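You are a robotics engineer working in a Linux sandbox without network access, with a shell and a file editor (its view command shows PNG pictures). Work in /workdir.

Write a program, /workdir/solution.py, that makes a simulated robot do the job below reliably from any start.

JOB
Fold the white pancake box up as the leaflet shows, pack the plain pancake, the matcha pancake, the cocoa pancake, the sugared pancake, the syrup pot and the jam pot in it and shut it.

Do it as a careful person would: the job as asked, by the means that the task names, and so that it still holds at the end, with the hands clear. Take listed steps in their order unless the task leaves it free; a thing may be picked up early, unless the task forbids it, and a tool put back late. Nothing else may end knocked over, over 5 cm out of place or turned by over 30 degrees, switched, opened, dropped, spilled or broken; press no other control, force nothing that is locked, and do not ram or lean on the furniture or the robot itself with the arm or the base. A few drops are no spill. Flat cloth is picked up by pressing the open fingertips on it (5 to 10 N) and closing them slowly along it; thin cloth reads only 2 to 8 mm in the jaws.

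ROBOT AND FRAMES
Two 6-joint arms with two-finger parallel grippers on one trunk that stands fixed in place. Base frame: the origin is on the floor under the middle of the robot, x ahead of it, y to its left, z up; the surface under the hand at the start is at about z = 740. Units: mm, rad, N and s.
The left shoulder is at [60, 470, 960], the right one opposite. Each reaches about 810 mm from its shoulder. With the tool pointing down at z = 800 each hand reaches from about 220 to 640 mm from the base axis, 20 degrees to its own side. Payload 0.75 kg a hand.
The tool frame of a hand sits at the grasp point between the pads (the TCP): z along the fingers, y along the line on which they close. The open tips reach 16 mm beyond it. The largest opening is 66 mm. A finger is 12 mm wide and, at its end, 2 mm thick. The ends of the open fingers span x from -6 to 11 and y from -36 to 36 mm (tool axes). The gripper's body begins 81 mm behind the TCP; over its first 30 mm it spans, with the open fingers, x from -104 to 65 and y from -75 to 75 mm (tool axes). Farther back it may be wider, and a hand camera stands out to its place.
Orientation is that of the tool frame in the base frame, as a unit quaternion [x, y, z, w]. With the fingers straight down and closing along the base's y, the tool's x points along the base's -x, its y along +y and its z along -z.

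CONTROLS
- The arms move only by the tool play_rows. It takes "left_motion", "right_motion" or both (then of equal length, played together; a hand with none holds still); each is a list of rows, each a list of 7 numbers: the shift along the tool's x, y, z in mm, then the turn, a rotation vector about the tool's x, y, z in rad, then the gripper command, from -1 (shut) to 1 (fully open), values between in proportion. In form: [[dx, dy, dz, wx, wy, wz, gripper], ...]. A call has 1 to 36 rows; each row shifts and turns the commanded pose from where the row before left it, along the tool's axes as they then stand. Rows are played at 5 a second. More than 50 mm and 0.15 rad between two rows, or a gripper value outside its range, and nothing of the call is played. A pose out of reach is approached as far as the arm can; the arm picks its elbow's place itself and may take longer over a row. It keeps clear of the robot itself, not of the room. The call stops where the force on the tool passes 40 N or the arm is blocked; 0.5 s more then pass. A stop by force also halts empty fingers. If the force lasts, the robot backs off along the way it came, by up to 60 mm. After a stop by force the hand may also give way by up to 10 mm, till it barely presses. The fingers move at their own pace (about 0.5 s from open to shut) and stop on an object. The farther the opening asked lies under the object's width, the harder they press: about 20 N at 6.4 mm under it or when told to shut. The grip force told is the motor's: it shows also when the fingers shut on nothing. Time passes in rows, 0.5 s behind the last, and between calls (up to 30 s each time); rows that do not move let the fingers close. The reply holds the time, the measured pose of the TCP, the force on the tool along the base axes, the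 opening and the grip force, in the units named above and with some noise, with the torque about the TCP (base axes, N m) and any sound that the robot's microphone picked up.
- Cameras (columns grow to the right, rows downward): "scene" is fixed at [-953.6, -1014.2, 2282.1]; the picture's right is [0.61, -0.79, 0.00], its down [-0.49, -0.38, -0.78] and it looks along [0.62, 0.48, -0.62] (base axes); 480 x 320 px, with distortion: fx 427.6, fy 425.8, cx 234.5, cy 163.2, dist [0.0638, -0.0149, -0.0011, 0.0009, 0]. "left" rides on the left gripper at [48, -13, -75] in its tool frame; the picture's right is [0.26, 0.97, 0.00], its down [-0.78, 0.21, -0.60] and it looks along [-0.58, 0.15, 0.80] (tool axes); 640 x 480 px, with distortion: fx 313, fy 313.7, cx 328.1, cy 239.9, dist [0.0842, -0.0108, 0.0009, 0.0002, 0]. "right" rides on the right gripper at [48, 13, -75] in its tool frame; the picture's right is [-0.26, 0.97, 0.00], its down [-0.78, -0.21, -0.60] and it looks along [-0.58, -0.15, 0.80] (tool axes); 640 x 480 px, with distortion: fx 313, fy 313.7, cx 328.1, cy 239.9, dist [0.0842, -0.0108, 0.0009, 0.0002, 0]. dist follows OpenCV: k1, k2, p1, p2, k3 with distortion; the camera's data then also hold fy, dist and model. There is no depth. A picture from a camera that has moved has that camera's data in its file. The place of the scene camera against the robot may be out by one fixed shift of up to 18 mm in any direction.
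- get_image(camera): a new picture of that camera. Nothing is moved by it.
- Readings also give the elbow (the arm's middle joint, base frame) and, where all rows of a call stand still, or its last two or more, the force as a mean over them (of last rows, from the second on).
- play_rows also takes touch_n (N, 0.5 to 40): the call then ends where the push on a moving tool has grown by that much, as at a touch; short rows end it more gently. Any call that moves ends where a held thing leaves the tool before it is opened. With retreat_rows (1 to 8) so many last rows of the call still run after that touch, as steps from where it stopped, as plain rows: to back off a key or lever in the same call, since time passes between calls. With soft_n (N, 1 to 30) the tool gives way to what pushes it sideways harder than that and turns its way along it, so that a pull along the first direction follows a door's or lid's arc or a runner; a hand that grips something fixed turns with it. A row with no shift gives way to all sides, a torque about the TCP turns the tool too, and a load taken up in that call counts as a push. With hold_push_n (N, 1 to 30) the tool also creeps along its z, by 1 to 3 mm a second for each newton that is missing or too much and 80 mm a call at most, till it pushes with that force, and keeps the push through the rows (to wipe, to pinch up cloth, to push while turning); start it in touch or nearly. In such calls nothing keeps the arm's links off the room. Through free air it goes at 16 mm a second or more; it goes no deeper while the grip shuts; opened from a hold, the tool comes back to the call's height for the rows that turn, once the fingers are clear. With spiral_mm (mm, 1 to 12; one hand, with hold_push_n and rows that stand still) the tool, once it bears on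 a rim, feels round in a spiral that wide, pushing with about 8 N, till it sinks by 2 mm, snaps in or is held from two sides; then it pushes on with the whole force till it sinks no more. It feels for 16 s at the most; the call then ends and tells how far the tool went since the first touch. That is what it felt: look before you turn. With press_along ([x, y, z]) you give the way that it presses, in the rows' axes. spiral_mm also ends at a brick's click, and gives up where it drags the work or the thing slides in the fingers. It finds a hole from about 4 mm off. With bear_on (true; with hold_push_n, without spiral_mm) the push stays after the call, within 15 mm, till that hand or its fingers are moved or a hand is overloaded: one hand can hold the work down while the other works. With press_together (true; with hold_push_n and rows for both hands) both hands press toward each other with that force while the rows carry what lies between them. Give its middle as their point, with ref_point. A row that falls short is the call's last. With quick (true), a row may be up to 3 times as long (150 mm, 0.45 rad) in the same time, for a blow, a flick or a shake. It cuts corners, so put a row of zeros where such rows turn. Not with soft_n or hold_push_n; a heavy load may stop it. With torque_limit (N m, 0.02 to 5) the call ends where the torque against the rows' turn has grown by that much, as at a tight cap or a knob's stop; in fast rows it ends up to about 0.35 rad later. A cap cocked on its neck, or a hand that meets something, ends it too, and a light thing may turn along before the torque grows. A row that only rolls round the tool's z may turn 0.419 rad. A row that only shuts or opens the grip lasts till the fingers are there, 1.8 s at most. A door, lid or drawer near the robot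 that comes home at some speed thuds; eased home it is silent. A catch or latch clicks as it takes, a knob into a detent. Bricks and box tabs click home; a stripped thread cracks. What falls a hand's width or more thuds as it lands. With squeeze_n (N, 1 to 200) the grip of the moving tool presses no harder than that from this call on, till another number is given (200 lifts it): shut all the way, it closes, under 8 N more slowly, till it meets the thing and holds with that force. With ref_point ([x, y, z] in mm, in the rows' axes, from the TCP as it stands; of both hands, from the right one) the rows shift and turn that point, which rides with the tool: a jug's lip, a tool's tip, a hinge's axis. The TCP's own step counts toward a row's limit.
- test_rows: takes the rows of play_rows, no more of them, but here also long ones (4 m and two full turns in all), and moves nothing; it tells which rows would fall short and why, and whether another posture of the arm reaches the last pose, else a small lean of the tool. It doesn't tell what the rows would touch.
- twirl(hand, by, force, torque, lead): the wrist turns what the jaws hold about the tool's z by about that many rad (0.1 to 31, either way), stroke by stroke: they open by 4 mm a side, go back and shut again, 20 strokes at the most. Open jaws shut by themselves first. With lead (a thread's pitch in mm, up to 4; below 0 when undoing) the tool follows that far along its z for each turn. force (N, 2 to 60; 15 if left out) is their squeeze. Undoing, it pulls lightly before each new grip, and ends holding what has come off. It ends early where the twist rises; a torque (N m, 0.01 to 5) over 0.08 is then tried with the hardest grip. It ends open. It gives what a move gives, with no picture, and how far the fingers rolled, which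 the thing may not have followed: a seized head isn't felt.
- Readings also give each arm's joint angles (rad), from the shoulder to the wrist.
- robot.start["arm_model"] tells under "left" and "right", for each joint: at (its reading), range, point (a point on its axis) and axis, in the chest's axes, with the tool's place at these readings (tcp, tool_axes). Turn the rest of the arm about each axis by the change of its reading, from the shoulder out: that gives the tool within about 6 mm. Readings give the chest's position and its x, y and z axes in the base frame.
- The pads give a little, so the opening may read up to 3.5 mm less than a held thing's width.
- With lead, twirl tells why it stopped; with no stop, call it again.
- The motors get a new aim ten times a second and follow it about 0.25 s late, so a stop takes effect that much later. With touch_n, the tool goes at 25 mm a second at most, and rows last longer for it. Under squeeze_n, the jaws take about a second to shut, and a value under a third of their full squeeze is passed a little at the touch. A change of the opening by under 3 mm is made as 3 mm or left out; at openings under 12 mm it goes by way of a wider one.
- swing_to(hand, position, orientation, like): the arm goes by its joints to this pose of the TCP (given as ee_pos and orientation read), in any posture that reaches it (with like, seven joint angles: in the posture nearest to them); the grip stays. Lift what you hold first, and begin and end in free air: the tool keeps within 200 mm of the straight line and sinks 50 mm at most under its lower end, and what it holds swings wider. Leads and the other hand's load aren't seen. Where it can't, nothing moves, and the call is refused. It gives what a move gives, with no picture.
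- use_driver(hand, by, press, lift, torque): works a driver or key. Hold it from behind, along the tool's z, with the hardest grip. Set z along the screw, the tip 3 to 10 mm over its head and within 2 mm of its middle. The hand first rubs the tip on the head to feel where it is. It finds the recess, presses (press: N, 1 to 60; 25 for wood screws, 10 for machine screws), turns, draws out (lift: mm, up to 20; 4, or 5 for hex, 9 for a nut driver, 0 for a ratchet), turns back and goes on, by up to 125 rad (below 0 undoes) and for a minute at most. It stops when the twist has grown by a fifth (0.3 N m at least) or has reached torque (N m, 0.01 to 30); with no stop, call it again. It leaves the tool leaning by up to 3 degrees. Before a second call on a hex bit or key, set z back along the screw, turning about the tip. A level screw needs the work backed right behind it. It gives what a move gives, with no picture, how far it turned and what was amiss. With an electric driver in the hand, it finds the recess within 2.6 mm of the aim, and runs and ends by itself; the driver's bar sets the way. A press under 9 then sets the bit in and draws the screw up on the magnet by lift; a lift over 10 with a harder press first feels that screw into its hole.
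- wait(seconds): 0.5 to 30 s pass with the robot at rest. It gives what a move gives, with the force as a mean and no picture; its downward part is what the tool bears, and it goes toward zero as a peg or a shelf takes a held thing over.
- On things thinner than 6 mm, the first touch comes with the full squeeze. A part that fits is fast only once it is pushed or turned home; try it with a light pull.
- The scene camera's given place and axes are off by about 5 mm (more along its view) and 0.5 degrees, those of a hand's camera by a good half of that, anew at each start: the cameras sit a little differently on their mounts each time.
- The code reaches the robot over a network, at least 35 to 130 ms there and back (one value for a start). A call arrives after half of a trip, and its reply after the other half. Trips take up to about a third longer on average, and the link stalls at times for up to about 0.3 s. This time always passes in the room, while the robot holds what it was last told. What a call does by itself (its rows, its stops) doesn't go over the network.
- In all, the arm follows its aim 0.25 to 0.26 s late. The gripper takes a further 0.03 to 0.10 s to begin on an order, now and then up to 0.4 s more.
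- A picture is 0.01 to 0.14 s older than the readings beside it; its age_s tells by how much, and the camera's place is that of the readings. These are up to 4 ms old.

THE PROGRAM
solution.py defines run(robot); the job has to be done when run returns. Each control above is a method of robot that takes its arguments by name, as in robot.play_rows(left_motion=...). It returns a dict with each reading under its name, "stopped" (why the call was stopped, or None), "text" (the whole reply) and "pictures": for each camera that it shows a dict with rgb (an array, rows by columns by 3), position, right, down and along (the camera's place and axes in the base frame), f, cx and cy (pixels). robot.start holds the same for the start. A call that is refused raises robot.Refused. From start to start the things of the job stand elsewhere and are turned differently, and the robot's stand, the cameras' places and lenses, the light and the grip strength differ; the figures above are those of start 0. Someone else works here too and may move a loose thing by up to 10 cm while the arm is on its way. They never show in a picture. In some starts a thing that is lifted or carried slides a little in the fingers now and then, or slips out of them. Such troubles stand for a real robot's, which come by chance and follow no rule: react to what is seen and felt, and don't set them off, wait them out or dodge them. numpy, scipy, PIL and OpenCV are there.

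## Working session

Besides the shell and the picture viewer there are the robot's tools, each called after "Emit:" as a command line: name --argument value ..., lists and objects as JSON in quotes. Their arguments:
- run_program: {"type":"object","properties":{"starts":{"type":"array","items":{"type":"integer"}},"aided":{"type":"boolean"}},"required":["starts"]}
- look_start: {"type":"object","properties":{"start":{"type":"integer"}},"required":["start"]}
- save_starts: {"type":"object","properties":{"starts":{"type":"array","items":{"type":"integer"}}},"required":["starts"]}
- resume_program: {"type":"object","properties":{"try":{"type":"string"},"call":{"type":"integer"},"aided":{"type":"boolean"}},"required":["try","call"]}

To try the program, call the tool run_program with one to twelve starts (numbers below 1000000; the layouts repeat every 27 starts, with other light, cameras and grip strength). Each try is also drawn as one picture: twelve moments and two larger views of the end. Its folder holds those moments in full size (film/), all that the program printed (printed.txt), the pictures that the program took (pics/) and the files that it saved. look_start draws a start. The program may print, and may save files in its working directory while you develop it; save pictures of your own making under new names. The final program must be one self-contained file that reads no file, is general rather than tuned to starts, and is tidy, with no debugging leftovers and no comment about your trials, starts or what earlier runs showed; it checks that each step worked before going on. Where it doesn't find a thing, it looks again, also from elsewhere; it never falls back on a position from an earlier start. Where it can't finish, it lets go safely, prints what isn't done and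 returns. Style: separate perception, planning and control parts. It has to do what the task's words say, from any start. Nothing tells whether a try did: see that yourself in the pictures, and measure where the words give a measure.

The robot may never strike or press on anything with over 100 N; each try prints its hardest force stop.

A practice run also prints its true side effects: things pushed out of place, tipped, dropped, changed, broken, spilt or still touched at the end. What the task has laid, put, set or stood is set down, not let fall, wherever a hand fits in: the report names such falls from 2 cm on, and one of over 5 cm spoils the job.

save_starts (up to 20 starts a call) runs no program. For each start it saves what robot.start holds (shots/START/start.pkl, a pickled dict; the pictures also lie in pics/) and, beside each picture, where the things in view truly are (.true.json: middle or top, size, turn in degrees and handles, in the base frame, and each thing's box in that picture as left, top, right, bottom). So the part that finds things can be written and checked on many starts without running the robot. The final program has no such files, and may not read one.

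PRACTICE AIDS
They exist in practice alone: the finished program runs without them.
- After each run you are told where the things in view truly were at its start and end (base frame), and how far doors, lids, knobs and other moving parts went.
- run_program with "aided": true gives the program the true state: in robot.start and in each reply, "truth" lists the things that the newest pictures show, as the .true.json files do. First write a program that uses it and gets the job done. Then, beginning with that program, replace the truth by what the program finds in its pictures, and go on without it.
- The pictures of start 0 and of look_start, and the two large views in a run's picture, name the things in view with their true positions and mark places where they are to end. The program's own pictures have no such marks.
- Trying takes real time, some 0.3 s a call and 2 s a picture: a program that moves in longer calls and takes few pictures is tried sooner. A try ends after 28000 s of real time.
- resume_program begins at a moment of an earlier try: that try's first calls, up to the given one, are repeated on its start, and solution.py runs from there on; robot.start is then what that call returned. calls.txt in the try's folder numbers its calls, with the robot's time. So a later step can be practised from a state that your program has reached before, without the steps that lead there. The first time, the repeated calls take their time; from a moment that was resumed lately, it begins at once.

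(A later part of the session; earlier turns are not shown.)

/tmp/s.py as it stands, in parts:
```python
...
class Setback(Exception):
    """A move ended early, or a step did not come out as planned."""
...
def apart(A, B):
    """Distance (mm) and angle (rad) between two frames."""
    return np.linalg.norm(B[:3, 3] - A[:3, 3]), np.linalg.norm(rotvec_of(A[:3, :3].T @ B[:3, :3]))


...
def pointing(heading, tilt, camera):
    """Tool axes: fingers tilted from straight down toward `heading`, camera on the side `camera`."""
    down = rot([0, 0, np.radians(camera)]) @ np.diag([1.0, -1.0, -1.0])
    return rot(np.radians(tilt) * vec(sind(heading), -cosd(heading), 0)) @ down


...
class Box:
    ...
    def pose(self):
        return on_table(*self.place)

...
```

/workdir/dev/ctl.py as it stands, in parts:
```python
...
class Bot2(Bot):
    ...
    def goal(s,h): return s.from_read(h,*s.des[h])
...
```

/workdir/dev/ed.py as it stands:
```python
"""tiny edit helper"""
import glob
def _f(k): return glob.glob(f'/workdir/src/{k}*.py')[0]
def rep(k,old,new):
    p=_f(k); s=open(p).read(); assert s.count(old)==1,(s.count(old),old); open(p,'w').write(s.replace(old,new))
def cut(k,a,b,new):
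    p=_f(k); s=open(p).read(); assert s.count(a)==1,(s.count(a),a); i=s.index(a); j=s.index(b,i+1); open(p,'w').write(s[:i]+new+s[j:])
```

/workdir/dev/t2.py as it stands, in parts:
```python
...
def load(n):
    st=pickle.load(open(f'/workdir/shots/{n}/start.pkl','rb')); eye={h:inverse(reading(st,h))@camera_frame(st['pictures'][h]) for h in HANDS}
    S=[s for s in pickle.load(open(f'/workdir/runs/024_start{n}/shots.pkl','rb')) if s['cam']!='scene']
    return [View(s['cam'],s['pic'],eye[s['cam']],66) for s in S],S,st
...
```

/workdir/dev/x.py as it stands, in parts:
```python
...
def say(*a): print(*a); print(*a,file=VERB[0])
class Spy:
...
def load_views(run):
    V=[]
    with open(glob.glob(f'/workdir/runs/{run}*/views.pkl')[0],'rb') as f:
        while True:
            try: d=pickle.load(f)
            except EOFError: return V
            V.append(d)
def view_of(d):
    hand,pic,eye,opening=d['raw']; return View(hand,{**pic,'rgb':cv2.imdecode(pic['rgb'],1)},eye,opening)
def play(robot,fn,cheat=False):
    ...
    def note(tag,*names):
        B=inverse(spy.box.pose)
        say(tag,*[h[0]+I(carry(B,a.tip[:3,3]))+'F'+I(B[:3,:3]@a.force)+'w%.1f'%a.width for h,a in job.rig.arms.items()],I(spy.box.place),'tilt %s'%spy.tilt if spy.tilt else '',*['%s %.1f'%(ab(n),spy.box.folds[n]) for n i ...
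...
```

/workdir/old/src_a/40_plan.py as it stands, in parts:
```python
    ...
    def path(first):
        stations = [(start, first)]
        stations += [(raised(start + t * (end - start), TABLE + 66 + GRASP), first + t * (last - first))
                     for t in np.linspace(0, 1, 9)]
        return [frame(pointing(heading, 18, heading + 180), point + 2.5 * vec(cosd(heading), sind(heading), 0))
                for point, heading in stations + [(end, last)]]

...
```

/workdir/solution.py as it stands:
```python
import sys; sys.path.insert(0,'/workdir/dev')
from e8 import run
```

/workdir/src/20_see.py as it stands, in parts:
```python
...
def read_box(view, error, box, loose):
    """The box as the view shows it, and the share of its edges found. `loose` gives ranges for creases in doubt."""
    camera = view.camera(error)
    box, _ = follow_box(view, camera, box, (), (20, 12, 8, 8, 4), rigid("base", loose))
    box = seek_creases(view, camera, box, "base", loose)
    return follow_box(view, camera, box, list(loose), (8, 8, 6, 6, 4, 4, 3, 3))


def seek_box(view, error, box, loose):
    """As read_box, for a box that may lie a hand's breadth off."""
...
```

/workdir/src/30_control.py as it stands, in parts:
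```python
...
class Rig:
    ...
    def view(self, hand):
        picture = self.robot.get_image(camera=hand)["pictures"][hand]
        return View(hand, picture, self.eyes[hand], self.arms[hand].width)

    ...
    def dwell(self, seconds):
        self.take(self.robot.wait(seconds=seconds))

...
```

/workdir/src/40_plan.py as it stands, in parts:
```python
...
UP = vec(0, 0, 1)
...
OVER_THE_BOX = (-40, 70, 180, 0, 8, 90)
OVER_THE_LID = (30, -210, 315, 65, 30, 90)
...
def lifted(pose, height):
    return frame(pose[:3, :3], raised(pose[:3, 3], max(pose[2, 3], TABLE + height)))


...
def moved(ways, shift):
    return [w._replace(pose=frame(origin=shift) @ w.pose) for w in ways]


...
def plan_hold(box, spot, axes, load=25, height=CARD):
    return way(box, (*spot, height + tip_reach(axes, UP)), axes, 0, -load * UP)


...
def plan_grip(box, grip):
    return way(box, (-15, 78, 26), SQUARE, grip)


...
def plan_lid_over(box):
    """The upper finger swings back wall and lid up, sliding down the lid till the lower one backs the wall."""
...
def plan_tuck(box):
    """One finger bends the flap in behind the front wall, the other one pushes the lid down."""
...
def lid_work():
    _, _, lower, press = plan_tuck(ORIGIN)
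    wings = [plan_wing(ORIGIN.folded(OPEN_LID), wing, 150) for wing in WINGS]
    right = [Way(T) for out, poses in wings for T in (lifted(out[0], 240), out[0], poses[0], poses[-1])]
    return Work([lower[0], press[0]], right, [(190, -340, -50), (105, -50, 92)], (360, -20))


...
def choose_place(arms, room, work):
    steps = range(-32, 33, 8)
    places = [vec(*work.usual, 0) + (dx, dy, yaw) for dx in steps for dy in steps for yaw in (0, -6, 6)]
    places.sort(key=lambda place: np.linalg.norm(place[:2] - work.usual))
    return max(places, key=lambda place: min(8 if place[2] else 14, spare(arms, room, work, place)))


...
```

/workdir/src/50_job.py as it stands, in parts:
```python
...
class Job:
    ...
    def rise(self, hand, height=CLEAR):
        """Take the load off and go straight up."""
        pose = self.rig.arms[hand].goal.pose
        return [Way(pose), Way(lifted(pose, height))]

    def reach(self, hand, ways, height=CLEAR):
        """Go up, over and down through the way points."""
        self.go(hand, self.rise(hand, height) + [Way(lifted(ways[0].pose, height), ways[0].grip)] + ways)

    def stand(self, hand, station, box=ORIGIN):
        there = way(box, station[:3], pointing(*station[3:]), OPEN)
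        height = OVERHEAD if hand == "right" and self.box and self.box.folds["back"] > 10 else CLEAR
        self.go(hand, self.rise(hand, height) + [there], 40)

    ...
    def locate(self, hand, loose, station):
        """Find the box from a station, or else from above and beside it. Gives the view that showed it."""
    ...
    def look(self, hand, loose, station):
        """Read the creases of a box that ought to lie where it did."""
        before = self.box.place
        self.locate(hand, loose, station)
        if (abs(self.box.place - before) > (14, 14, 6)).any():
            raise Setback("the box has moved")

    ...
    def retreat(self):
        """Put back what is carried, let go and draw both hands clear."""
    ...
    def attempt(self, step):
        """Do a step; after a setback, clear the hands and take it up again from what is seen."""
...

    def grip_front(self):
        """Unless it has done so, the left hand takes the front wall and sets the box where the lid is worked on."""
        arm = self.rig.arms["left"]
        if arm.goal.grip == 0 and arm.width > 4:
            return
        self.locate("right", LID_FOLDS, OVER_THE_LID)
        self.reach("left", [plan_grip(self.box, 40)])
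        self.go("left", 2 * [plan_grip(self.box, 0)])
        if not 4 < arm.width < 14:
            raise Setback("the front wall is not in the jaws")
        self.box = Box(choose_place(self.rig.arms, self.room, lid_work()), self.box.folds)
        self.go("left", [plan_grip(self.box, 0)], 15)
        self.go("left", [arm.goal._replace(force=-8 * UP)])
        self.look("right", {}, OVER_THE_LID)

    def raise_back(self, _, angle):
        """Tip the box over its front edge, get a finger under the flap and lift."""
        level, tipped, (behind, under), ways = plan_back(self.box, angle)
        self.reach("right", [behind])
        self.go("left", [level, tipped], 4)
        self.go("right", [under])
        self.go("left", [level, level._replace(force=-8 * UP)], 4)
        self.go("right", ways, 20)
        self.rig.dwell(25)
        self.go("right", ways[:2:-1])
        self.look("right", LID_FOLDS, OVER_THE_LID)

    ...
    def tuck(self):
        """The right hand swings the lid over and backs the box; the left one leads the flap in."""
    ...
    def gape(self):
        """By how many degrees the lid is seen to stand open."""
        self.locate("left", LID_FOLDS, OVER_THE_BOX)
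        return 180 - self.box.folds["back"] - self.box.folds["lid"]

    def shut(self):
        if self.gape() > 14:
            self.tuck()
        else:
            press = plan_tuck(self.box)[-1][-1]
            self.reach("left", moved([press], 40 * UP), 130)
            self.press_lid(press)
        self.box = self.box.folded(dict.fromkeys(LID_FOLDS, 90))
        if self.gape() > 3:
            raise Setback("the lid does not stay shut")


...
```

```bash
cd /workdir; dev/lg 1
```

```text
== 094_start49
old over l(-29 79 58)F(2 -4 12)w0.0 r(4 -63 62)F(-1 -1 0)w66.0 (356 -22 0)  back 90.5 lid 53.2 flap 56.9
  approach l(0 37 163)F(0 2 -2)w60.3 r(5 -63 63)F(0 -2 1)w65.7 (356 -21 0)  back 90.5 lid 52.3 flap 56.9
  retreated l(-26 390 262)F(2 -1 1)w66.0 r(-28 -379 263)F(0 0 -1)w65.7 (356 -20 0)  back 42.3 lid 24.7 flap 57.0
new over l(-29 79 57)F(1 0 14)w0.0 r(4 -59 65)F(1 0 0)w65.7 (356 -21 0)  back 90.5 lid 52.9 flap 56.9
  risen l(-28 79 71)F(1 -1 -1)w0.0 r(4 -60 65)F(0 -1 0)w65.7 (356 -20 0)  back 90.5 lid 52.7 flap 56.9
  approach l(0 37 159)F(-1 2 -2)w59.7 r(4 -60 65)F(1 0 0)w65.7 (356 -20 0)  back 90.5 lid 52.3 flap 56.9
  retreated l(-26 386 260)F(0 0 -1)w65.7 r(-25 -382 261)F(0 0 0)w65.7 (356 -17 0)  back 42.7 lid 25.9 flap 57.0
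old over l(-28 79 58)F(4 -5 11)w0.0 r(6 -59 66)F(0 0 2)w66.0 (356 -17 0)  back 90.5 lid 52.4 flap 56.9
  approach l(1 38 161)F(-1 1 0)w59.7 r(6 -59 66)F(0 -1 1)w65.7 (356 -17 0)  back 90.5 lid 52.3 flap 56.9
  retreated l(-29 382 258)F(1 -1 1)w65.4 r(-27 -386 260)F(1 0 -1)w65.7 (358 -13 0)  back 42.8 lid 26.0 flap 57.0
new over l(-25 79 58)F(5 -4 11)w0.0 r(5 -60 67)F(-1 0 2)w66.0 (357 -13 1)  back 90.5 lid 50.9 flap 56.9
  risen l(-25 80 71)F(2 -3 -2)w0.0 r(5 -60 67)F(-1 -2 1)w66.0 (357 -13 1)  back 90.5 lid 50.9 flap 56.9
  approach l(3 38 162)F(-3 3 -1)w60.0 r(5 -61 67)F(0 -1 1)w65.7 (357 -12 1)  back 90.5 lid 50.6 flap 56.9
  retreated l(-18 383 259)F(1 -1 0)w66.0 r(-34 -388 262)F(0 0 0)w65.7 (358 -11 1)  back 43.2 lid 26.1 flap 56.9
new over l(-27 78 58)F(2 -3 11)w0.0 r(5 -59 66)F(0 -2 1)w66.0 (357 -11 1)  back 90.5 lid 51.8 flap 56.8
  risen l(-28 79 71)F(2 1 -2)w0.0 r(5 -59 66)F(0 -1 -1)w66.0 (357 -11 1)  back 90.5 lid 51.8 flap 56.8
  approach l(3 37 163)F(-1 1 -1)w60.0 r(5 -60 66)F(0 -1 0)w65.7 (357 -10 1)  back 90.5 lid 51.6 flap 56.8
  retreated l(-22 378 260)F(1 -1 0)w66.0 r(-35 -391 262)F(0 0 0)w65.7 (358 -8 1)  back 43.2 lid 26.0 flap 57.0
```

```bash
cd /workdir; for s in 31 36 37 38 39 40 42 44 45 47 49; do echo $s $(grep -B1 "tuck:453" runs/075_start$s/verb.txt | head -1 | cut -c1-90); done; grep -A8 "def tuck" runs/075_start49/../../old/src_d/50_job.py | head -12; grep -n "hold:" runs/094_start49/verb.txt | cut -c1-100; python3 - <<'E'
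import json
for n in ('417_left','414_left'):
    print(json.load(open('/workdir/runs/092_start540005/pics/%s.json'%n)))
E
```

```text
31 1155 hold:73 l (-25 78 58) e(0 0 1) F(4 -4 10) w0 (352 -24 1) front 90 top 83 inner 96 ns
36 1211 hold:73 l (-23 78 58) e(0 1 0) F(3 0 14) w0 (350 -19 0) front 90 top 86 inner 94 ns 8
37 1223 hold:73 l (-29 80 58) e(0 1 0) F(2 -2 11) w0 (360 -22 1) front 90 top 87 inner 93 ns
38 1158 hold:73 l (-32 74 58) e(1 1 0) F(3 -3 10) w0 (356 -15 0) front 90 top 88 inner 91 ns
39 1185 hold:73 l (-27 82 58) e(1 1 0) F(4 -3 12) w0 (359 -23 1) front 90 top 86 inner 93 ns
40 1214 hold:73 l (-28 74 58) e(1 1 0) F(3 -2 13) w0 (361 -21 -1) front 90 top 84 inner 95 ns
42 1171 hold:73 l (-34 78 58) e(0 0 0) F(3 -3 10) w0 (362 -22 0) front 90 top 88 inner 92 ns
44 1300 hold:73 l (-35 80 58) e(0 1 0) F(2 -1 12) w0 (362 -21 0) front 90 top 86 inner 93 ns
45 1177 hold:73 l (-27 82 58) e(0 1 0) F(6 -6 9) w0 (351 -21 0) front 89 top 84 inner 95 ns 8
47 1112 hold:73 l (-35 78 58) e(-1 0 0) F(4 -4 12) w0 (365 -15 0) front 90 top 86 inner 93 ns
49 1122 hold:73 l (-28 79 58) e(0 0 0) F(3 -5 11) w0 (356 -23 0) front 89 top 85 inner 94 ns
3:1120 hold:72 l (-28 79 70) e(0 -1 4) F(1 0 -1) w0 (356 -23 0) front 90 top 85 inner 94 ns 90 nfe 9
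4:1122 hold:73 l (-28 79 58) e(0 0 0) F(3 -6 12) w0 (356 -23 0) front 89 top 85 inner 94 ns 90 nfe 9
17:1164 hold:72 l (-28 78 70) e(-1 0 1) F(-1 1 0) w0 (356 -20 0) front 90 top 85 inner 94 ns 90 nfe 
18:1166 hold:73 l (-28 78 58) e(-1 -1 0) F(1 1 14) w0 (356 -20 0) front 90 top 85 inner 94 ns 90 nfe
33:1209 hold:72 l (-28 78 70) e(1 0 2) F(0 0 0) w0 (356 -17 0) front 90 top 85 inner 94 ns 90 nfe 90
34:1211 hold:73 l (-28 79 58) e(0 0 0) F(3 -4 11) w0 (356 -18 0) front 89 top 85 inner 94 ns 90 nfe 
47:1252 hold:72 l (-29 78 70) e(0 2 0) F(-1 2 1) w0 (358 -13 0) front 90 top 85 inner 94 ns 89 nfe 9
48:1254 hold:73 l (-29 78 58) e(2 0 0) F(3 -1 13) w0 (358 -13 0) front 90 top 85 inner 94 ns 89 nfe 
63:1295 hold:72 l (-27 79 70) e(1 0 1) F(0 1 0) w0 (358 -11 1) front 90 top 85 inner 94 ns 89 nfe 90
64:1298 hold:73 l (-27 79 58) e(-1 -1 0) F(3 -4 12) w0 (358 -11 1) front 90 top 85 inner 94 ns 89 nf
{'position': [291.4, 96.8, 1009.0], 'right': [0.9573, 0.2634, 0.1191], 'down': [0.1356, -0.7728, 0.6199], 'along': [0.2553, -0.5773, -0.7756], 'f': 313.0, 'cx': 328.1, 'cy': 239.9, 'fy': 313.7, 'dist': [0.0842, -0.0108, 0.0009, 0.0002, 0], 'model': 'radial', 'age_s': 0.049}
{'position': [292.0, 97.2, 1008.8], 'right': [0.9571, 0.2639, 0.1189], 'down': [0.1368, -0.7744, 0.6178], 'along': [0.2551, -0.575, -0.7773], 'f': 313.0, 'cx': 328.1, 'cy': 239.9, 'fy': 313.7, 'dist': [0.0842, -0.0108, 0.0009, 0.0002, 0], 'model': 'radial', 'age_s': 0.035}
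```

```bash
cd /workdir; ls -la --time-style=full-iso old runs/075_start49/log.txt | cut -c30-; for d in old/src_[b-f]; do echo $d; sed -n '/def tuck/,/def press_lid/p' $d/50_job.py | md5sum; sed -n '/def plan_lid_over/,/^# A stage/p' $d/40_plan.py | md5sum; done; sed -n '/tuck:453/,/press_lid:468/p' runs/075_start49/verb.txt | cut -c1-150; sed -n 3,9p runs/094_start49/verb.txt | cut -c1-150; sed -n 370,382p runs/075_start49/calls.txt | tr '\n' ';'; echo; sed -n 370,382p runs/094_start49/calls.txt | tr '\n' ';'
```

```text
 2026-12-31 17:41:15.310220718 +0000 runs/075_start49/log.txt



96 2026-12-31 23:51:10.576596579 +0000 .
96 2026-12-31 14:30:31.892460088 +0000 ..
16 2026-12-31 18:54:04.602440697 +0000 solution_076.py
05 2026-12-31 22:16:58.706469834 +0000 solution_091.py
96 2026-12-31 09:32:23.614963773 +0000 src_a
96 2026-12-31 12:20:59.736186905 +0000 src_b
96 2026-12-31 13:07:21.334772409 +0000 src_c
96 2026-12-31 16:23:00.490379211 +0000 src_d
96 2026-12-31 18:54:04.605807457 +0000 src_e
96 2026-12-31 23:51:10.578701966 +0000 src_f
94 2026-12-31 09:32:23.616823913 +0000 x_a.py
old/src_b
d41d8cd98f00b204e9800998ecf8427e  -
e25807d112590a4e06b3ba3ed8613a5c  -
old/src_c
d41d8cd98f00b204e9800998ecf8427e  -
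72452c6b24e121ff4bd1fd0c8a5448d7  -
old/src_d
d41d8cd98f00b204e9800998ecf8427e  -
72452c6b24e121ff4bd1fd0c8a5448d7  -
old/src_e
bd191e7f374b536d5a3f468bb4a8962c  -
ebf6a6a2fa2e1c3227a9bfea7edc4e18  -
old/src_f
bd191e7f374b536d5a3f468bb4a8962c  -
ebf6a6a2fa2e1c3227a9bfea7edc4e18  -
1132 tuck:453 r (5 -72 74) e(1 -1 2) F(-1 -1 0) w66 (355 -22 0) front 90 top 85 inner 94 back 90 lid 26 nfe 90 nbe 90 fbe 90
1134 tuck:454 r (4 -61 63) e(1 -2 0) F(-2 -3 2) w66 (356 -22 0) front 89 top 85 inner 94 back 90 lid 52 flap 57 nfe 90 fbe 90
1137 tuck:455 l (1 27 163) e(-3 1 -1) F(2 0 0) w60 (357 -12 -1) top 85 back 90 lid 44 flap 57 nbe 90 nw 88 fbe 90 fw 87
1140 tuck:456 l (0 33 123) e(1 1 3) F(2 -2 2) w60 (358 -18 -1) top 85 back 88 lid 56 flap 85 nbe 90 nw 88 fbe 90 fw 87
1142 tuck:457 l (1 27 108) e(-1 -3 4) F(2 1 2) w61 (357 -23 -1) top 85 inner 94 back 88 lid 60 flap 115 nbe 90 nw 88 fbe 90
1142 tuck:457 r (4 -59 63) e(0 0 1) F(1 -4 -1) w66 (357 -23 -1) top 85 inner 94 back 88 lid 60 flap 115 nbe 90 nw 88 fbe 90
1145 tuck:459 l (3 44 75) e(-4 -5 5) F(1 0 1) w43 (355 -21 0) front 90 top 85 inner 94 back 90 lid 71 flap 124 nbe 90 fbe 90
1150 tuck:460 l (2 50 59) e(0 -1 2) F(-2 1 0) w61 (356 -22 0) front 90 top 85 inner 94 back 89 lid 91 flap 89 nbe 90 fbe 90
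1150 tuck:460 r (4 -61 63) e(1 0 1) F(0 0 0) w66 (356 -22 0) front 90 top 85 inner 94 back 89 lid 91 flap 89 nbe 90 fbe 90
1151 press_lid:468 l (2 50 59) e(-1 1 -2) F(0 0 4) w61 (356 -22 0) front 90 top 85 inner 94 back 90 lid 92 flap 88 nfe 90 fbe 91
1120 hold:72 l (-28 79 70) e(0 -1 4) F(1 0 -1) w0 (356 -23 0) front 90 top 85 inner 94 ns 90 nfe 90 nbe 88 fs 89 ffe 90
1122 hold:73 l (-28 79 58) e(0 0 0) F(3 -6 12) w0 (356 -23 0) front 89 top 85 inner 94 ns 90 nfe 90 nbe 88 fs 89 ffe 90
1131  r (4 -72 74) e(1 -1 1) F(-1 -2 0) w66 (356 -22 0) front 90 top 85 inner 94 back 90 lid 26 nfe 90 nbe 90 fbe 90
1133  r (3 -60 63) e(1 -2 -1) F(-1 -1 0) w66 (356 -22 0) front 89 top 85 inner 94 back 90 lid 53 flap 57 nfe 90 fbe 90
old over l(-29 79 58)F(2 -4 12)w0.0 r(4 -63 62)F(-1 -1 0)w66.0 (356 -22 0)  back 90.5 lid 53.2 flap 56.9
1137  l (2 36 163) e(-2 1 0) F(0 2 -2) w60 (356 -21 0) top 85 back 90 lid 52 flap 57 nbe 90 nw 88 fbe 90 fw 87
  approach l(0 37 163)F(0 2 -2)w60.3 r(5 -63 63)F(0 -2 1)w65.7 (356 -21 0)  back 90.5 lid 52.3 flap 56.9
370 1111.6 s play_rows;371 1111.7 s get_image;372 1120.0 s play_rows;373 1122.4 s play_rows;374 1130.1 s play_rows;375 1131.7 s play_rows;376 1133.5 s play_rows;377 1137.4 s play_rows;378 1140.2 s play_rows;379 1141.9 s play_rows;380 1145.3 s play_rows;381 1149.5 s play_rows;382 1151.0 s play_rows;
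370 1111.6 s play_rows;371 1111.7 s get_image;372 1119.9 s play_rows;373 1122.2 s play_rows;374 1130.0 s play_rows;375 1131.3 s play_rows;376 1133.2 s play_rows;377 1137.0 s play_rows;378 1140.0 s play_rows;379 1143.5 s play_rows;380 1144.3 s swing_to;381 1146.8 s play_rows;382 1150.2 s play_rows;
```

```bash
cd /workdir; cat > dev/e8.py <<'E'
import x
from x import *
def go(job,note):
    self=job; spy=job.rig.robot; rng=np.random.default_rng(1); res={'old':[],'new':[]}
    for cycle in range(8):
        if spy.box.place[1]>-12:
            self.grip_front(); self.stand("right", PARK["right"]); self.go("left", 2 * [Way(self.rig.arms["left"].goal.pose, 40)]); note('brought')
        self.gape()
        over, (approach, bend, lower, press) = plan_lid_over(self.box), plan_tuck(self.box)
        push = self.box.pose[:3, :3] @ (0, -4, 0)
        hold=lambda: plan_hold(self.box, (-30, 78+rng.uniform(-2,2)), pointing(-90, 50, 180), 15, 56)
        self.hold("left", hold())
        self.reach("right", moved(over[:1], 15 * push) + over[:9], OVERHEAD)
        self.go("right", over[9:], 8)
        y0=spy.box.place[1]
        for k in range(6):
            variant=('old','new')[(k+cycle)%2]
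            time.sleep(rng.uniform(0,0.2))
            y=spy.box.place[1]
            if variant=='new': self.go("left", self.rise("left", 72), 8)
            self.go("left", approach)
            res[variant].append('%.0f'%(spy.box.place[1]-y)+'*'*(k==0))
            if spy.box.place[1]-y0>3 or k==5: break
            h=hold()
            self.go("left", [w._replace(grip=0) for w in approach[-2::-1]]+moved([Way(h.pose,0)],12*UP)); self.go("left",[Way(h.pose),h],4); self.rig.dwell(10)
        self.retreat()
    for v in res: say(v,*res[v])
def run(robot): x.play(robot,go)
E
```

```text
(no output)
```

Emit:
resume_program --try "075_start49" --call 369 --aided true

```text
start 49: the program ran to its end; ended at 1566 s after 145 calls; force stops 0; side effects: pancake box roll is still touched; picture: runs/095_start49/film.png
truly, at the start (base frame, mm): white pancake box middle [333.0, -94.0, 741.0], turned -177.0 degrees; plain pancake middle [465.0, 242.0, 756.0], turned 134.0 degrees; white pancake box inside top [333.0, -96.0, 743.0], turned -177.0 degrees; matcha pancake middle [525.0, 181.0, 756.0], turned -146.0 degrees; cocoa pancake middle [529.0, 305.0, 756.0], turned -66.0 degrees; sugared pancake middle [589.0, 243.0, 756.0], turned 14.0 degrees; syrup pot middle [594.0, 368.0, 756.0], turned -46.0 degrees; jam pot middle [654.0, 306.0, 756.0], turned -46.0 degrees; white pancake box front wall middle [328.0, 14.0, 741.0], turned to -0.0 degrees (shut 90.0, open 0.0); white pancake box wall top middle [326.0, 44.0, 741.0], turned to -0.0 degrees (shut 90.0, open 0.0); white pancake box left side middle [461.0, -88.0, 741.0], turned to 0.0 degrees (shut 90.0, open 0.0); white pancake box inner wall middle [325.0, 73.0, 741.0], turned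 to -0.0 degrees (shut 90.0, open 0.0); white pancake box left front ear middle [455.0, 19.0, 741.0], turned to -0.0 degrees (shut 90.0, open 0.0); white pancake box right side middle [205.0, -100.0, 741.0], turned to -0.0 degrees (shut 90.0, open 0.0); white pancake box back wall middle [338.0, -202.0, 741.0], turned to -0.0 degrees (shut 90.0, open 0.0); white pancake box right front ear middle [200.0, 7.0, 741.0], turned to -0.0 degrees (shut 90.0, open 0.0)
truly, at the end (base frame, mm): white pancake box middle [369.0, -26.0, 741.0], turned 176.0 degrees; plain pancake middle [315.0, 8.0, 755.0], turned 117.0 degrees; white pancake box inside top [369.0, -28.0, 743.0], turned 176.0 degrees; matcha pancake middle [420.0, -65.0, 755.0], turned -155.0 degrees; cocoa pancake middle [426.0, 1.0, 755.0], turned -7.0 degrees; sugared pancake middle [309.0, -60.0, 755.0], turned -116.0 degrees; syrup pot middle [366.0, -56.0, 755.0], turned -98.0 degrees; jam pot middle [369.0, 0.0, 755.0], turned -112.0 degrees; white pancake box wall top middle [375.0, 51.0, 795.0], turned to 88.6 degrees (shut 90.0, open 0.0); white pancake box inner wall middle [374.0, 48.0, 768.0], turned to 90.6 degrees (shut 90.0, open 0.0); white pancake box front wall middle [375.0, 55.0, 768.0], turned to 90.5 degrees (shut 90.0, open 0.0); white pancake box right side middle [267.0, -19.0, 768.0], turned to 89.4 degrees (shut 90.0, open 0.0); white pancake box lid flap middle [357.0, -188.0, 938.0], turned to 57.0 degrees (shut 90.0, open 0.0); white pancake box left side middle [470.0, -34.0, 768.0], turned to 89.2 degrees (shut 90.0, open 0.0); white pancake box right back ear middle [291.0, -100.0, 768.0], turned to 88.0 degrees (shut 90.0, open 0.0); white pancake box left back ear middle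 [435.0, -110.0, 768.0], turned to 89.6 degrees (shut 90.0, open 0.0)
truly, parts that move: white pancake box front wall turns from 90 (shut) to 0 (open) degrees: -0 at the start, -0 to 90.6 on the way, 90.5 at the end; white pancake box wall top turns from 90 (shut) to 0 (open) degrees: -0 at the start, -0 to 88.6 on the way, 88.6 at the end; white pancake box left side turns from 90 (shut) to 0 (open) degrees: 0 at the start, 0 to 89.2 on the way, 89.2 at the end; white pancake box inner wall turns from 90 (shut) to 0 (open) degrees: -0 at the start, -0 to 98.2 on the way, 90.6 at the end; white pancake box left front ear turns from 90 (shut) to 0 (open) degrees: -0 at the start, -0 to -0 on the way, -0 at the end; white pancake box right side turns from 90 (shut) to 0 (open) degrees: -0 at the start, -0 to 89.5 on the way, 89.4 at the end; white pancake box back wall turns from 90 (shut) to 0 (open) degrees: -0 at the start, -0 to 90.5 on the way, 43.2 at the end; white pancake box right front ear turns from 90 (shut) to 0 (open) degrees: -0 at the start, -0 to 90.9 on the way, 90.9 at the end
```

```bash
cd /workdir; dev/lg 1
```

```text
== 095_start49
brought l(-15 80 27)F(-1 2 0)w40.5 r(-28 -378 260)F(1 0 0)w65.7 (358 -22 0)
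brought l(-13 79 28)F(0 -1 1)w40.5 r(-28 -378 261)F(2 0 0)w65.7 (358 -21 0)
 odd 1407 r d(-1 -7 1) s0.74
 odd 1420 r d(-1 3 0) s0.26
 odd 1420 r d(-2 -9 0) s0.63
brought l(-13 80 27)F(0 0 -1)w40.5 r(-31 -378 261)F(1 0 0)w65.7 (359 -22 0)
 odd 1544 r d(-1 -17 1) s0.56 back 37/43 lid 40/27
 odd 1564 r d(-1 5 1) s0.22
 odd 1564 r d(-1 -19 0) s0.70
SETBACK 1564 the box has moved ['grip_front:348', 'look:68'] (369 -26 -4) front 90 top 88 inner 91 flap 57 ns 89 nfe 91 nbe 88 fs 89
GIVEUP the box has moved
```

```bash
cd /workdir; grep -v "^ look\|stand\|retreat" runs/095_start49/verb.txt | sed 's/front.*back/back/; s/top .*back/back/; s/ n[fb]e.*//; s/ front .*//; s/ top .*//' | cut -c1-110 | head -95
```

```text
1120 hold:72 l (-28 79 70) e(0 -1 3) F(1 -2 0) w0 (356 -23 0)
1122 hold:73 l (-28 79 58) e(-1 0 0) F(3 -6 12) w0 (356 -23 0)
1131  r (5 -72 74) e(1 -1 2) F(-1 -2 1) w66 (355 -22 0) back 90 lid 26
1133  r (5 -61 63) e(2 -2 0) F(0 -3 1) w66 (355 -22 0) back 90 lid 52 flap 57
1137  l (-2 25 163) e(-2 1 1) F(-2 3 0) w60 (359 -10 -2) back 90 lid 43 flap 58
1164 grip_front:341 l (-13 79 26) e(-3 -1 1) F(-1 0 0) w40 (358 -9 -2)
1165 grip_front:342 l (-13 80 26) e(-3 0 1) F(0 0 0) w8 (358 -10 -2)
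 place (360 -20 0) spare 25 edge 200.0
1167 grip_front:346 l (-13 80 26) e(-2 0 1) F(0 1 -1) w8 (358 -22 0)
1168 grip_front:347 l (-13 80 26) e(-3 0 1) F(-1 2 5) w8 (358 -22 0)
1177  l (-13 80 26) e(-2 0 1) F(-1 2 0) w40 (358 -22 0) back 41 ns 90
brought l(-15 80 27)F(-1 2 0)w40.5 r(-28 -378 260)F(1 0 0)w65.7 (358 -22 0) 
1191 hold:72 l (-27 78 70) e(0 -1 1) F(0 -1 -1) w0 (358 -22 0)
1193 hold:73 l (-27 78 58) e(0 -1 0) F(3 -1 13) w0 (358 -22 0)
1202  r (3 -72 74) e(2 1 4) F(1 -2 0) w66 (358 -22 0) back 85 lid 35
1204  r (3 -60 63) e(1 0 2) F(1 -2 0) w66 (358 -22 0) back 90 lid 52 flap 57
1206  l (-27 78 72) e(0 1 -2) F(1 -1 -2) w0 (358 -22 0) back 90 lid 52 flap 57
1210  l (3 37 163) e(0 0 -2) F(0 -1 -1) w60 (358 -21 0) back 90 lid 51 flap 57
1213  l (-27 77 70) e(0 -1 1) F(0 0 0) w0 (358 -21 0) back 90 lid 51 flap 57
1215  l (-27 77 58) e(0 -2 0) F(4 -6 11) w0 (358 -21 0) back 90 lid 51 flap 57
   jump white pancake box (358 -20 742) (361 -3 741) 0
   jump plain pancake (302 10 755) (307 29 755) 0
   jump sugared pancake (301 -57 755) (302 -38 755) 0
   jump syrup pot (357 -50 755) (358 -34 755) 0
   jump jam pot (356 4 755) (360 21 755) 0
1229  l (-1 19 163) e(-2 0 -1) F(-1 3 -1) w60 (361 -3 -3) back 87 lid 44 flap 70
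1256 grip_front:341 l (-13 80 26) e(-1 1 2) F(-1 1 0) w40 (361 -3 -3)
1258 grip_front:342 l (-13 80 26) e(-1 1 2) F(0 1 -1) w8 (361 -3 -3)
 place (360 -20 0) spare 25 edge 200.0
   jump white pancake box (361 -3 742) (358 -21 742) 0
   jump plain pancake (307 29 755) (302 8 755) 0
   jump cocoa pancake (416 23 755) (412 8 755) 0
   jump sugared pancake (302 -38 755) (301 -59 755) 0
   jump syrup pot (358 -33 755) (357 -51 755) 0
   jump jam pot (360 21 755) (356 3 755) 0
1260 grip_front:346 l (-13 79 26) e(-1 1 2) F(0 2 1) w8 (358 -21 0)
1261 grip_front:347 l (-13 79 26) e(-1 1 2) F(1 -1 6) w8 (358 -21 0)
1269  l (-13 79 26) e(0 0 2) F(0 -1 1) w40 (358 -21 0) back 43 ns 89
brought l(-13 79 28)F(0 -1 1)w40.5 r(-28 -378 261)F(2 0 0)w65.7 (358 -21 0) 
1283 hold:72 l (-28 80 70) e(0 0 3) F(0 -1 -1) w0 (358 -21 0)
1286 hold:73 l (-28 80 58) e(1 0 0) F(5 -3 11) w0 (358 -21 0) back 43 ns 89
1295  r (3 -72 74) e(1 0 2) F(1 -2 1) w66 (358 -21 0) back 83 lid 39
1297  r (3 -61 63) e(0 0 1) F(-2 -1 2) w66 (358 -20 0) back 90 lid 52 flap 57
1300  l (3 35 163) e(-1 1 1) F(1 0 0) w60 (357 -19 0) back 90 lid 52 flap 57
1304  l (-27 77 70) e(0 0 2) F(0 0 -1) w0 (357 -19 0) back 90 lid 51 flap 57
1306  l (-27 76 58) e(-1 -1 0) F(4 -6 9) w0 (357 -18 0) back 90 lid 50 flap 57
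1318  l (-27 74 72) e(-1 1 -2) F(0 -1 -1) w0 (357 -16 0) back 90 lid 49 flap 57
1322  l (3 32 163) e(-2 0 2) F(0 0 0) w60 (357 -16 0) back 90 lid 49 flap 57
1349 hold:72 l (-28 80 70) e(1 0 1) F(0 -1 -1) w0 (358 -13 1)
1352 hold:73 l (-28 80 58) e(2 -1 0) F(3 -3 11) w0 (358 -13 1)
1361  r (3 -72 74) e(1 0 2) F(-1 0 0) w66 (358 -13 1) back 83 lid 38
1362  r (3 -60 63) e(1 1 3) F(1 -1 0) w66 (358 -13 1) back 90 lid 51 flap 57
1364  l (-28 80 72) e(0 1 -2) F(0 1 -1) w0 (358 -13 1) back 90 lid 51 flap 57
1368  l (2 37 163) e(0 0 0) F(-1 1 -2) w60 (358 -13 1) back 90 lid 51 flap 57
1371  l (-28 77 70) e(1 0 0) F(0 0 0) w0 (358 -12 1) back 90 lid 51 flap 57
1374  l (-28 77 58) e(2 0 1) F(3 -4 11) w0 (358 -12 1) back 90 lid 50 flap 57
1388  l (2 29 163) e(0 0 0) F(0 0 -1) w60 (358 -5 0) back 90 lid 46 flap 57
1414 grip_front:341 l (-14 71 26) e(0 -1 1) F(-2 3 -1) w40 (358 -3 0)
1416 grip_front:342 l (-14 81 26) e(0 -1 1) F(-1 2 0) w8 (359 -12 1)
 place (360 -20 0) spare 25 edge 200.0
1417 grip_front:346 l (-14 80 26) e(0 0 1) F(0 3 1) w8 (359 -22 0)
1419 grip_front:347 l (-14 80 26) e(0 -1 1) F(1 -1 6) w8 (359 -22 0)
1429  l (-14 80 26) e(1 0 1) F(0 0 -1) w40 (359 -22 0)
brought l(-13 80 27)F(0 0 -1)w40.5 r(-31 -378 261)F(1 0 0)w65.7 (359 -22 0) 
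1442 hold:72 l (-28 78 70) e(-1 1 0) F(-2 1 0) w0 (359 -22 0) back 42 ns 89
1445 hold:73 l (-28 78 58) e(1 0 1) F(3 -3 12) w0 (359 -22 0) back 42 ns 89
1454  r (4 -72 74) e(1 -1 3) F(0 -1 0) w66 (359 -22 0) back 82 lid 40
1456  r (4 -60 63) e(0 1 2) F(-1 -1 2) w66 (359 -22 0) back 90 lid 52 flap 57
1460  l (2 31 163) e(-1 0 0) F(-2 4 -2) w60 (359 -16 -1) back 90 lid 48 flap 57
1487 hold:72 l (-28 77 70) e(1 0 2) F(0 -1 -1) w0 (360 -12 0)
1489 hold:73 l (-28 77 58) e(1 0 0) F(3 0 14) w0 (360 -12 0) back 43 ns 89
1498  r (2 -72 74) e(1 0 2) F(0 -1 0) w66 (360 -12 0) back 83 lid 39
1500  r (2 -60 63) e(1 1 1) F(0 -2 0) w66 (360 -12 0) back 90 lid 53 flap 57
1502  l (-28 77 72) e(1 0 -1) F(1 0 -1) w0 (360 -12 0) back 90 lid 53 flap 57
1506  l (2 37 163) e(0 -1 0) F(2 -3 0) w60 (360 -12 0) back 90 lid 53 flap 57
1509  l (-28 76 70) e(1 -2 3) F(2 0 -1) w0 (360 -11 0) back 90 lid 52 flap 57
1511  l (-28 76 58) e(0 -1 0) F(5 -7 10) w0 (360 -11 0) back 90 lid 52 flap 57
   jump white pancake box (360 -10 742) (362 7 741) 0
   jump plain pancake (304 19 755) (308 38 755) 0
   jump sugared pancake (303 -50 755) (303 -30 755) 0
   jump syrup pot (359 -42 755) (360 -26 755) 0
   jump jam pot (358 13 755) (361 30 755) 0
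1526  l (-1 18 163) e(1 1 -1) F(0 2 -1) w60 (362 7 -3) back 86 lid 45 flap 66
1553 grip_front:341 l (-19 69 26) e(7 -8 33) F(-9 9 31) w41 (367 -1 -4)
   jump white pancake box (367 -1 741) (370 -17 741) 0
   jump plain pancake (313 32 755) (316 17 755) 0
   jump matcha pancake (417 -43 755) (421 -58 755) 0
   jump sugared pancake (307 -37 755) (310 -52 755) 0
   jump jam pot (366 23 755) (370 8 755) 0
1559 grip_front:342 l (-23 85 26) e(11 -6 32) F(-7 11 27) w4 (370 -17 -4)
 place (360 -20 0) spare 25 edge 200.0
1561 grip_front:346 l (-30 82 26) e(17 -4 33) F(1 8 21) w0 (369 -26 -4)
1562 grip_front:347 l (-30 82 26) e(17 -4 33) F(2 8 28) w0 (369 -26 -4)
SETBACK 1564 the box has moved ['grip_front:348', 'look:68'] (369 -26 -4)
GIVEUP the box has moved
```

```bash
cd /workdir; python3 - <<'E'
import sys; sys.path.insert(0,'dev')
from ed import *
cut('50','    def grip_front(self):','    def raise_back(','''    def take_front(self, place):
        """Take the box by its front wall and set it at `place`."""
        arm = self.rig.arms["left"]
        self.reach("left", moved([plan_grip(self.box, 40)], 16 * UP))
        if arm.tip[2, 3] < arm.goal.pose[2, 3] + 9:
            self.go("left", [plan_grip(self.box, grip) for grip in (40, 0, 0)])
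        if not 4 < arm.width < 14:
            raise Setback("the front wall is not in the jaws")
        self.box = Box(place, self.box.folds)
        self.go("left", [plan_grip(self.box, 0)], 15)

    def grip_front(self):
        """Unless it does so already, the left hand holds the box where the lid is worked on."""
        arm = self.rig.arms["left"]
        if arm.goal.grip == 0 and arm.width > 4:
            return
        if self.retrying:  # from behind, a raised lid hides the front wall
            self.locate("left", LID_FOLDS, OVER_THE_BOX)
        else:
            self.locate("right", LID_FOLDS, OVER_THE_LID)
        self.take_front(choose_place(self.rig.arms, self.room, lid_work()))
        self.go("left", [arm.goal._replace(force=-8 * UP)])
        self.look("right", LID_FOLDS if self.retrying else {}, OVER_THE_LID)

''')
rep('50','''        push = self.box.pose[:3, :3] @ (0, -4, 0)
''','''        arm, push = self.rig.arms["left"], self.box.pose[:3, :3] @ (0, -4, 0)
''')
rep('50','''        self.go("left", approach)
        self.go("left", bend[:5], 6)
''','''        self.go("left", self.rise("left", 72), 8)  # moving off under load would drag the box along
        self.go("left", approach)
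        self.go("left", bend[:5], 6)
        if apart(arm.tip, arm.goal.pose)[0] > 13:
            self.go("left", [Way(lifted(arm.tip, 220), OPEN), approach[1]._replace(grip=OPEN)], 10)
            raise Setback("the flap does not bend")
''')
rep('50','''        if self.gape() > 14:
            self.tuck()
''','''        if self.gape() > 14:
            place = choose_place(self.rig.arms, self.room, lid_work())
            if (abs(self.box.place - place) > (25, 25, 9)).any():
                self.take_front(place)
                self.go("left", 2 * [plan_grip(self.box, 40)])
                self.look("left", LID_FOLDS, OVER_THE_BOX)
            self.tuck()
''')
E
sed -n 199,202p src/40_plan.py; grep -h "tuck:456" runs/0[6-9]*/verb.txt | sed 's/.* e(/(/; s/ F.*//' | tr '\n' ' '; echo; grep -h "grip_front:3[34][0-9] l" runs/07*/verb.txt | grep w40 | sed 's/.* e(/(/; s/ F.*//' | tr '\n' ' '; sed -n '/^def read_box/,/^def [a-z_]*(.*XXXX/p' src/20_see.py | head -75
```

```text
def plan_grip(box, grip):
    return way(box, (-15, 78, 26), SQUARE, grip)


(-5 -7 6) (-5 -6 5) (1 0 3) (0 1 0) (1 0 3) (2 2 4) (2 0 2) (3 0 1) (2 -1 3) (1 1 1) (1 1 4) (0 0 2) (1 1 3) 
(3 0 1) (0 -1 0) (-1 1 -1) (1 1 0) (1 1 -3) (0 -1 1) (0 1 -1) (0 2 -2) (-2 1 -1) (0 1 -2) def read_box(view, error, box, loose):
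    """The box as the view shows it, and the share of its edges found. `loose` gives ranges for creases in doubt."""
    camera = view.camera(error)
    box, _ = follow_box(view, camera, box, (), (20, 12, 8, 8, 4), rigid("base", loose))
    box = seek_creases(view, camera, box, "base", loose)
    return follow_box(view, camera, box, list(loose), (8, 8, 6, 6, 4, 4, 3, 3))


def seek_box(view, error, box, loose):
    """As read_box, for a box that may lie a hand's breadth off."""
    def best(boxes, reach, count):
        return sorted(boxes, key=lambda b: -evidence(view, camera, b, names, reach))[:count]

    camera, names = view.camera(error), rigid("base", loose)
    steps = np.arange(-100, 101, 25)
    boxes = [Box(box.place + (dx, dy, turn), box.folds) for dx in steps for dy in steps for turn in (-14, 0, 14)]
    boxes = [follow_box(view, camera, b, (), (50, 35, 24, 14, 8), names)[0] for b in best(boxes, 28, 16)]
    return read_box(view, error, best(boxes, 4, 1)[0], loose)


# ---- The table from above ---------------------------------------------------------------------

Room = namedtuple("Room", "edge obstacles")
CELL = 5.0


def level_grid(xs, ys, z):
    return np.stack(np.meshgrid(xs, ys, [z], indexing="ij"), -1)[:, :, 0]


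GRID = level_grid(np.arange(100, 800, CELL), np.arange(-700, 600, CELL), TABLE + CARD)


def map_table(views, errors):
    """For each view and cell of the table: -1 for wood, 1 for something pale, NaN if unseen."""
    layers = []
    for hand in HANDS:
        rgb = np.array([view.colours_at(errors[hand], GRID) for view in views if view.hand == hand])
        tone = warmth(rgb)
        tone[~(rgb.max(-1) > 0.45 * np.nanmedian(rgb[..., 0]))] = np.nan
        pale, wood = np.nanpercentile(tone, (8, 80))
        layers += list(np.sign((pale + wood) / 2 - tone))
    return np.array(layers)


def footprint(place, corner, shape):
    """The flat blank drawn into a grid of cells that begins at `corner`."""
    image = np.zeros(shape, np.uint8)
    for panel in PANELS.values():
        points = carry(on_table(*place), [(*point, 0) for point in panel.outline])[:, :2]
        cv2.fillPoly(image, [np.int32(np.round((points - corner) / CELL))[:, ::-1]], 1)
    return image


def disc(radius):
    return cv2.getStructuringElement(cv2.MORPH_ELLIPSE, (2 * radius + 1,) * 2)


def find_blank(layers):
    """Roughly where the flat blank lies, pale within its outline and wood around it; and the best fit end for end."""
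    half = 80
    seen = np.pad(np.float32(np.nansum(layers, 0) / (np.isfinite(layers).sum(0) + 0.5)), half)
    fits = []
    for yaw in range(-180, 180, 3):
        inside = footprint((0, 0, yaw), -half * CELL, (2 * half + 1,) * 2)
        around = cv2.dilate(inside, disc(8)) - inside
        scores = cv2.matchTemplate(seen, np.float32(inside / inside.sum() - around / around.sum()), cv2.TM_CCORR)
        cell = np.unravel_index(scores.argmax(), scores.shape)
        fits.append((scores[cell], *GRID[cell][:2], yaw))
    best = max(fits)
    return Box(best[1:]), Box(max(fit for fit in fits if cosd(fit[3] - best[3]) < 0)[1:])


def find_room(layers, box):
    """The table's near edge (x), and the places on it (x, y) that are neither wood nor the blank."""
```

```bash
cd /workdir; python3 - <<'E'
import sys; sys.path.insert(0,'dev')
from ed import *
rep('50','''        self.reach("left", moved([plan_grip(self.box, 40)], 16 * UP))
        if arm.tip[2, 3] < arm.goal.pose[2, 3] + 9:
            self.go("left", [plan_grip(self.box, grip) for grip in (40, 0, 0)])
        if not 4 < arm.width < 14:''','''        self.reach("left", [plan_grip(self.box, 40)])
        self.go("left", 2 * [plan_grip(self.box, 0)])
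        if not 4 < self.rig.arms["left"].width < 14:''')
rep('50','''`place`."""
        arm = self.rig.arms["left"]
        self.reach("left", [plan_grip''','''`place`."""
        self.reach("left", [plan_grip''')
E
grep -h "^ look" runs/075*/verb.txt | sed 's/.* s\([01]\.[0-9]\).*/\1/' | sort | uniq -c | tr '\n' ' '; nproc
cat > dev/t_seek.py <<'E'
import sys; sys.path.insert(0,'/workdir/dev')
from x import *
from multiprocessing import Pool
def one(a):
    run,i=a; d=[v for v in load_views(run) if v['tag'].startswith('box')][i]; view=view_of(d); rng=np.random.default_rng(i)
    ref,s0=read_box(view,d['error'],Box(*d['prior']),d['loose']); out=[]
    t=time.process_time(); b2,s2=seek_box(view,d['error'],Box(*d['prior']),d['loose']); t=time.process_time()-t
    out.append((run,i,view.hand[0],0,0,s0,np.abs(b2.place-ref.place).max(),s2,t))
    for off in ((0,18*rng.choice([-1,1]),2),(22*rng.choice([-1,1]),0,-2),(*rng.uniform(-60,60,2),rng.uniform(-8,8))):
        p=Box(ref.place+off,d['prior'][1]); b1,s1=read_box(view,d['error'],p,d['loose']); b2,s2=seek_box(view,d['error'],p,d['loose'])
        out.append((run,i,view.hand[0],1,np.abs(b1.place-ref.place).max(),s1,np.abs(b2.place-ref.place).max(),s2,s0))
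    return out
if __name__=='__main__':
    jobs=[(r,i) for r in sys.argv[1:] for i in range(len([v for v in load_views(r) if v['tag'].startswith('box')]))]
    R=sum(Pool(4).map(one,jobs),[]); pickle.dump(R,open('/tmp/seek.pkl','wb'))
    N=[r for r in R if r[3]==0]; P=[r for r in R if r[3]]
    print(len(N),'views; seek time',np.mean([r[-1] for r in N]),'; unperturbed: seek better by .05 & differing:',[r for r in N if r[7]>r[5]+.05 and r[6]>3])
    def now(r): return r[4] if r[5]>.42 else r[6] if r[7]>.42 else -1
    def best(r): return (r[6] if r[7]>r[5]+.05 and r[5]<.85 else r[4]) if max(r[5],r[7])>.42 else -1
    for f in (now,best): e=np.array([f(r) for r in P]); print(f.__name__,len(e),'wrong',(e>4).sum(),'none',(e<0).sum())
    for r in P:
        if best(r)>4: print(r[0],r[1],r[2],np.round(r[4:],2).tolist())
E
OMP_NUM_THREADS=1 timeout 570 python3 dev/t_seek.py 075_start49 075_start36
```

```text
      1 0.1       4 0.2       1 0.3       9 0.7     114 0.8     206 0.9     133 1.0 2
```

```bash
cd /workdir; pkill -f t_seek.py; sed -i 's/Pool(4)/Pool(2)/' dev/t_seek.py; (OMP_NUM_THREADS=1 nohup python3 dev/t_seek.py 075_start49 > /tmp/seek.txt 2>&1 &) ; cat > dev/e9.py <<'E'
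import x
from x import *
def go(job,note):
    self=job; spy=job.rig.robot; count=[0]; rise=Job.rise
    def drag(self,hand,height=CLEAR):
        if height==72 and count[0]<2:
            count[0]+=1; g=self.rig.arms['left'].goal
            self.go('left',moved([g],vec(3,14+8*count[0],0)),8); note('dragged','back','lid','flap')
        return rise(self,hand,height)
    Job.rise=drag
    job.attempt(Job.shut); note('done','back','lid','flap'); job.retreat()
def run(robot): x.play(robot,go)
E
printf "import sys; sys.path.insert(0,'/workdir/dev')\nfrom e9 import run\n" > solution.py
```

```text
(no output)
```

Emit:
resume_program --try "075_start49" --call 369 --aided true

```text
start 49: the program ran to its end; ended at 1201 s after 30 calls; force stops 0; side effects: none; picture: runs/096_start49/film.png
truly, at the start (base frame, mm): white pancake box middle [333.0, -94.0, 741.0], turned -177.0 degrees; plain pancake middle [465.0, 242.0, 756.0], turned 134.0 degrees; white pancake box inside top [333.0, -96.0, 743.0], turned -177.0 degrees; matcha pancake middle [525.0, 181.0, 756.0], turned -146.0 degrees; cocoa pancake middle [529.0, 305.0, 756.0], turned -66.0 degrees; sugared pancake middle [589.0, 243.0, 756.0], turned 14.0 degrees; syrup pot middle [594.0, 368.0, 756.0], turned -46.0 degrees; jam pot middle [654.0, 306.0, 756.0], turned -46.0 degrees; white pancake box front wall middle [328.0, 14.0, 741.0], turned to -0.0 degrees (shut 90.0, open 0.0); white pancake box wall top middle [326.0, 44.0, 741.0], turned to -0.0 degrees (shut 90.0, open 0.0); white pancake box left side middle [461.0, -88.0, 741.0], turned to 0.0 degrees (shut 90.0, open 0.0); white pancake box inner wall middle [325.0, 73.0, 741.0], turned to -0.0 degrees (shut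 90.0, open 0.0); white pancake box left front ear middle [455.0, 19.0, 741.0], turned to -0.0 degrees (shut 90.0, open 0.0); white pancake box right side middle [205.0, -100.0, 741.0], turned to -0.0 degrees (shut 90.0, open 0.0); white pancake box back wall middle [338.0, -202.0, 741.0], turned to -0.0 degrees (shut 90.0, open 0.0); white pancake box right front ear middle [200.0, 7.0, 741.0], turned to -0.0 degrees (shut 90.0, open 0.0)
truly, at the end (base frame, mm): white pancake box middle [354.0, -22.0, 741.0], turned -180.0 degrees; steel tray middle [561.0, 276.0, 746.0], turned -46.0 degrees; white pancake box wall top middle [354.0, 57.0, 795.0], turned to 84.7 degrees (shut 90.0, open 0.0); white pancake box back wall middle [355.0, -103.0, 768.0], turned to 89.9 degrees (shut 90.0, open 0.0); white pancake box front wall middle [354.0, 60.0, 768.0], turned to 89.5 degrees (shut 90.0, open 0.0); white pancake box lid middle [354.0, -27.0, 791.0], turned to 92.6 degrees (shut 90.0, open 0.0)
truly, parts that move: white pancake box front wall turns from 90 (shut) to 0 (open) degrees: -0 at the start, -0 to 89.5 on the way, 89.5 at the end; white pancake box wall top turns from 90 (shut) to 0 (open) degrees: -0 at the start, -0 to 84.7 on the way, 84.7 at the end; white pancake box left side turns from 90 (shut) to 0 (open) degrees: 0 at the start, 0 to 89.6 on the way, 89.6 at the end; white pancake box inner wall turns from 90 (shut) to 0 (open) degrees: -0 at the start, -0 to 94.5 on the way, 94.5 at the end; white pancake box left front ear turns from 90 (shut) to 0 (open) degrees: -0 at the start, -0 to -0 on the way, -0 at the end; white pancake box right side turns from 90 (shut) to 0 (open) degrees: -0 at the start, -0 to 89.6 on the way, 89.6 at the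 end; white pancake box back wall turns from 90 (shut) to 0 (open) degrees: -0 at the start, -0 to 90.5 on the way, 89.9 at the end; white pancake box right front ear turns from 90 (shut) to 0 (open) degrees: -0 at the start, -0 to 89.6 on the way, 89.6 at the end
```

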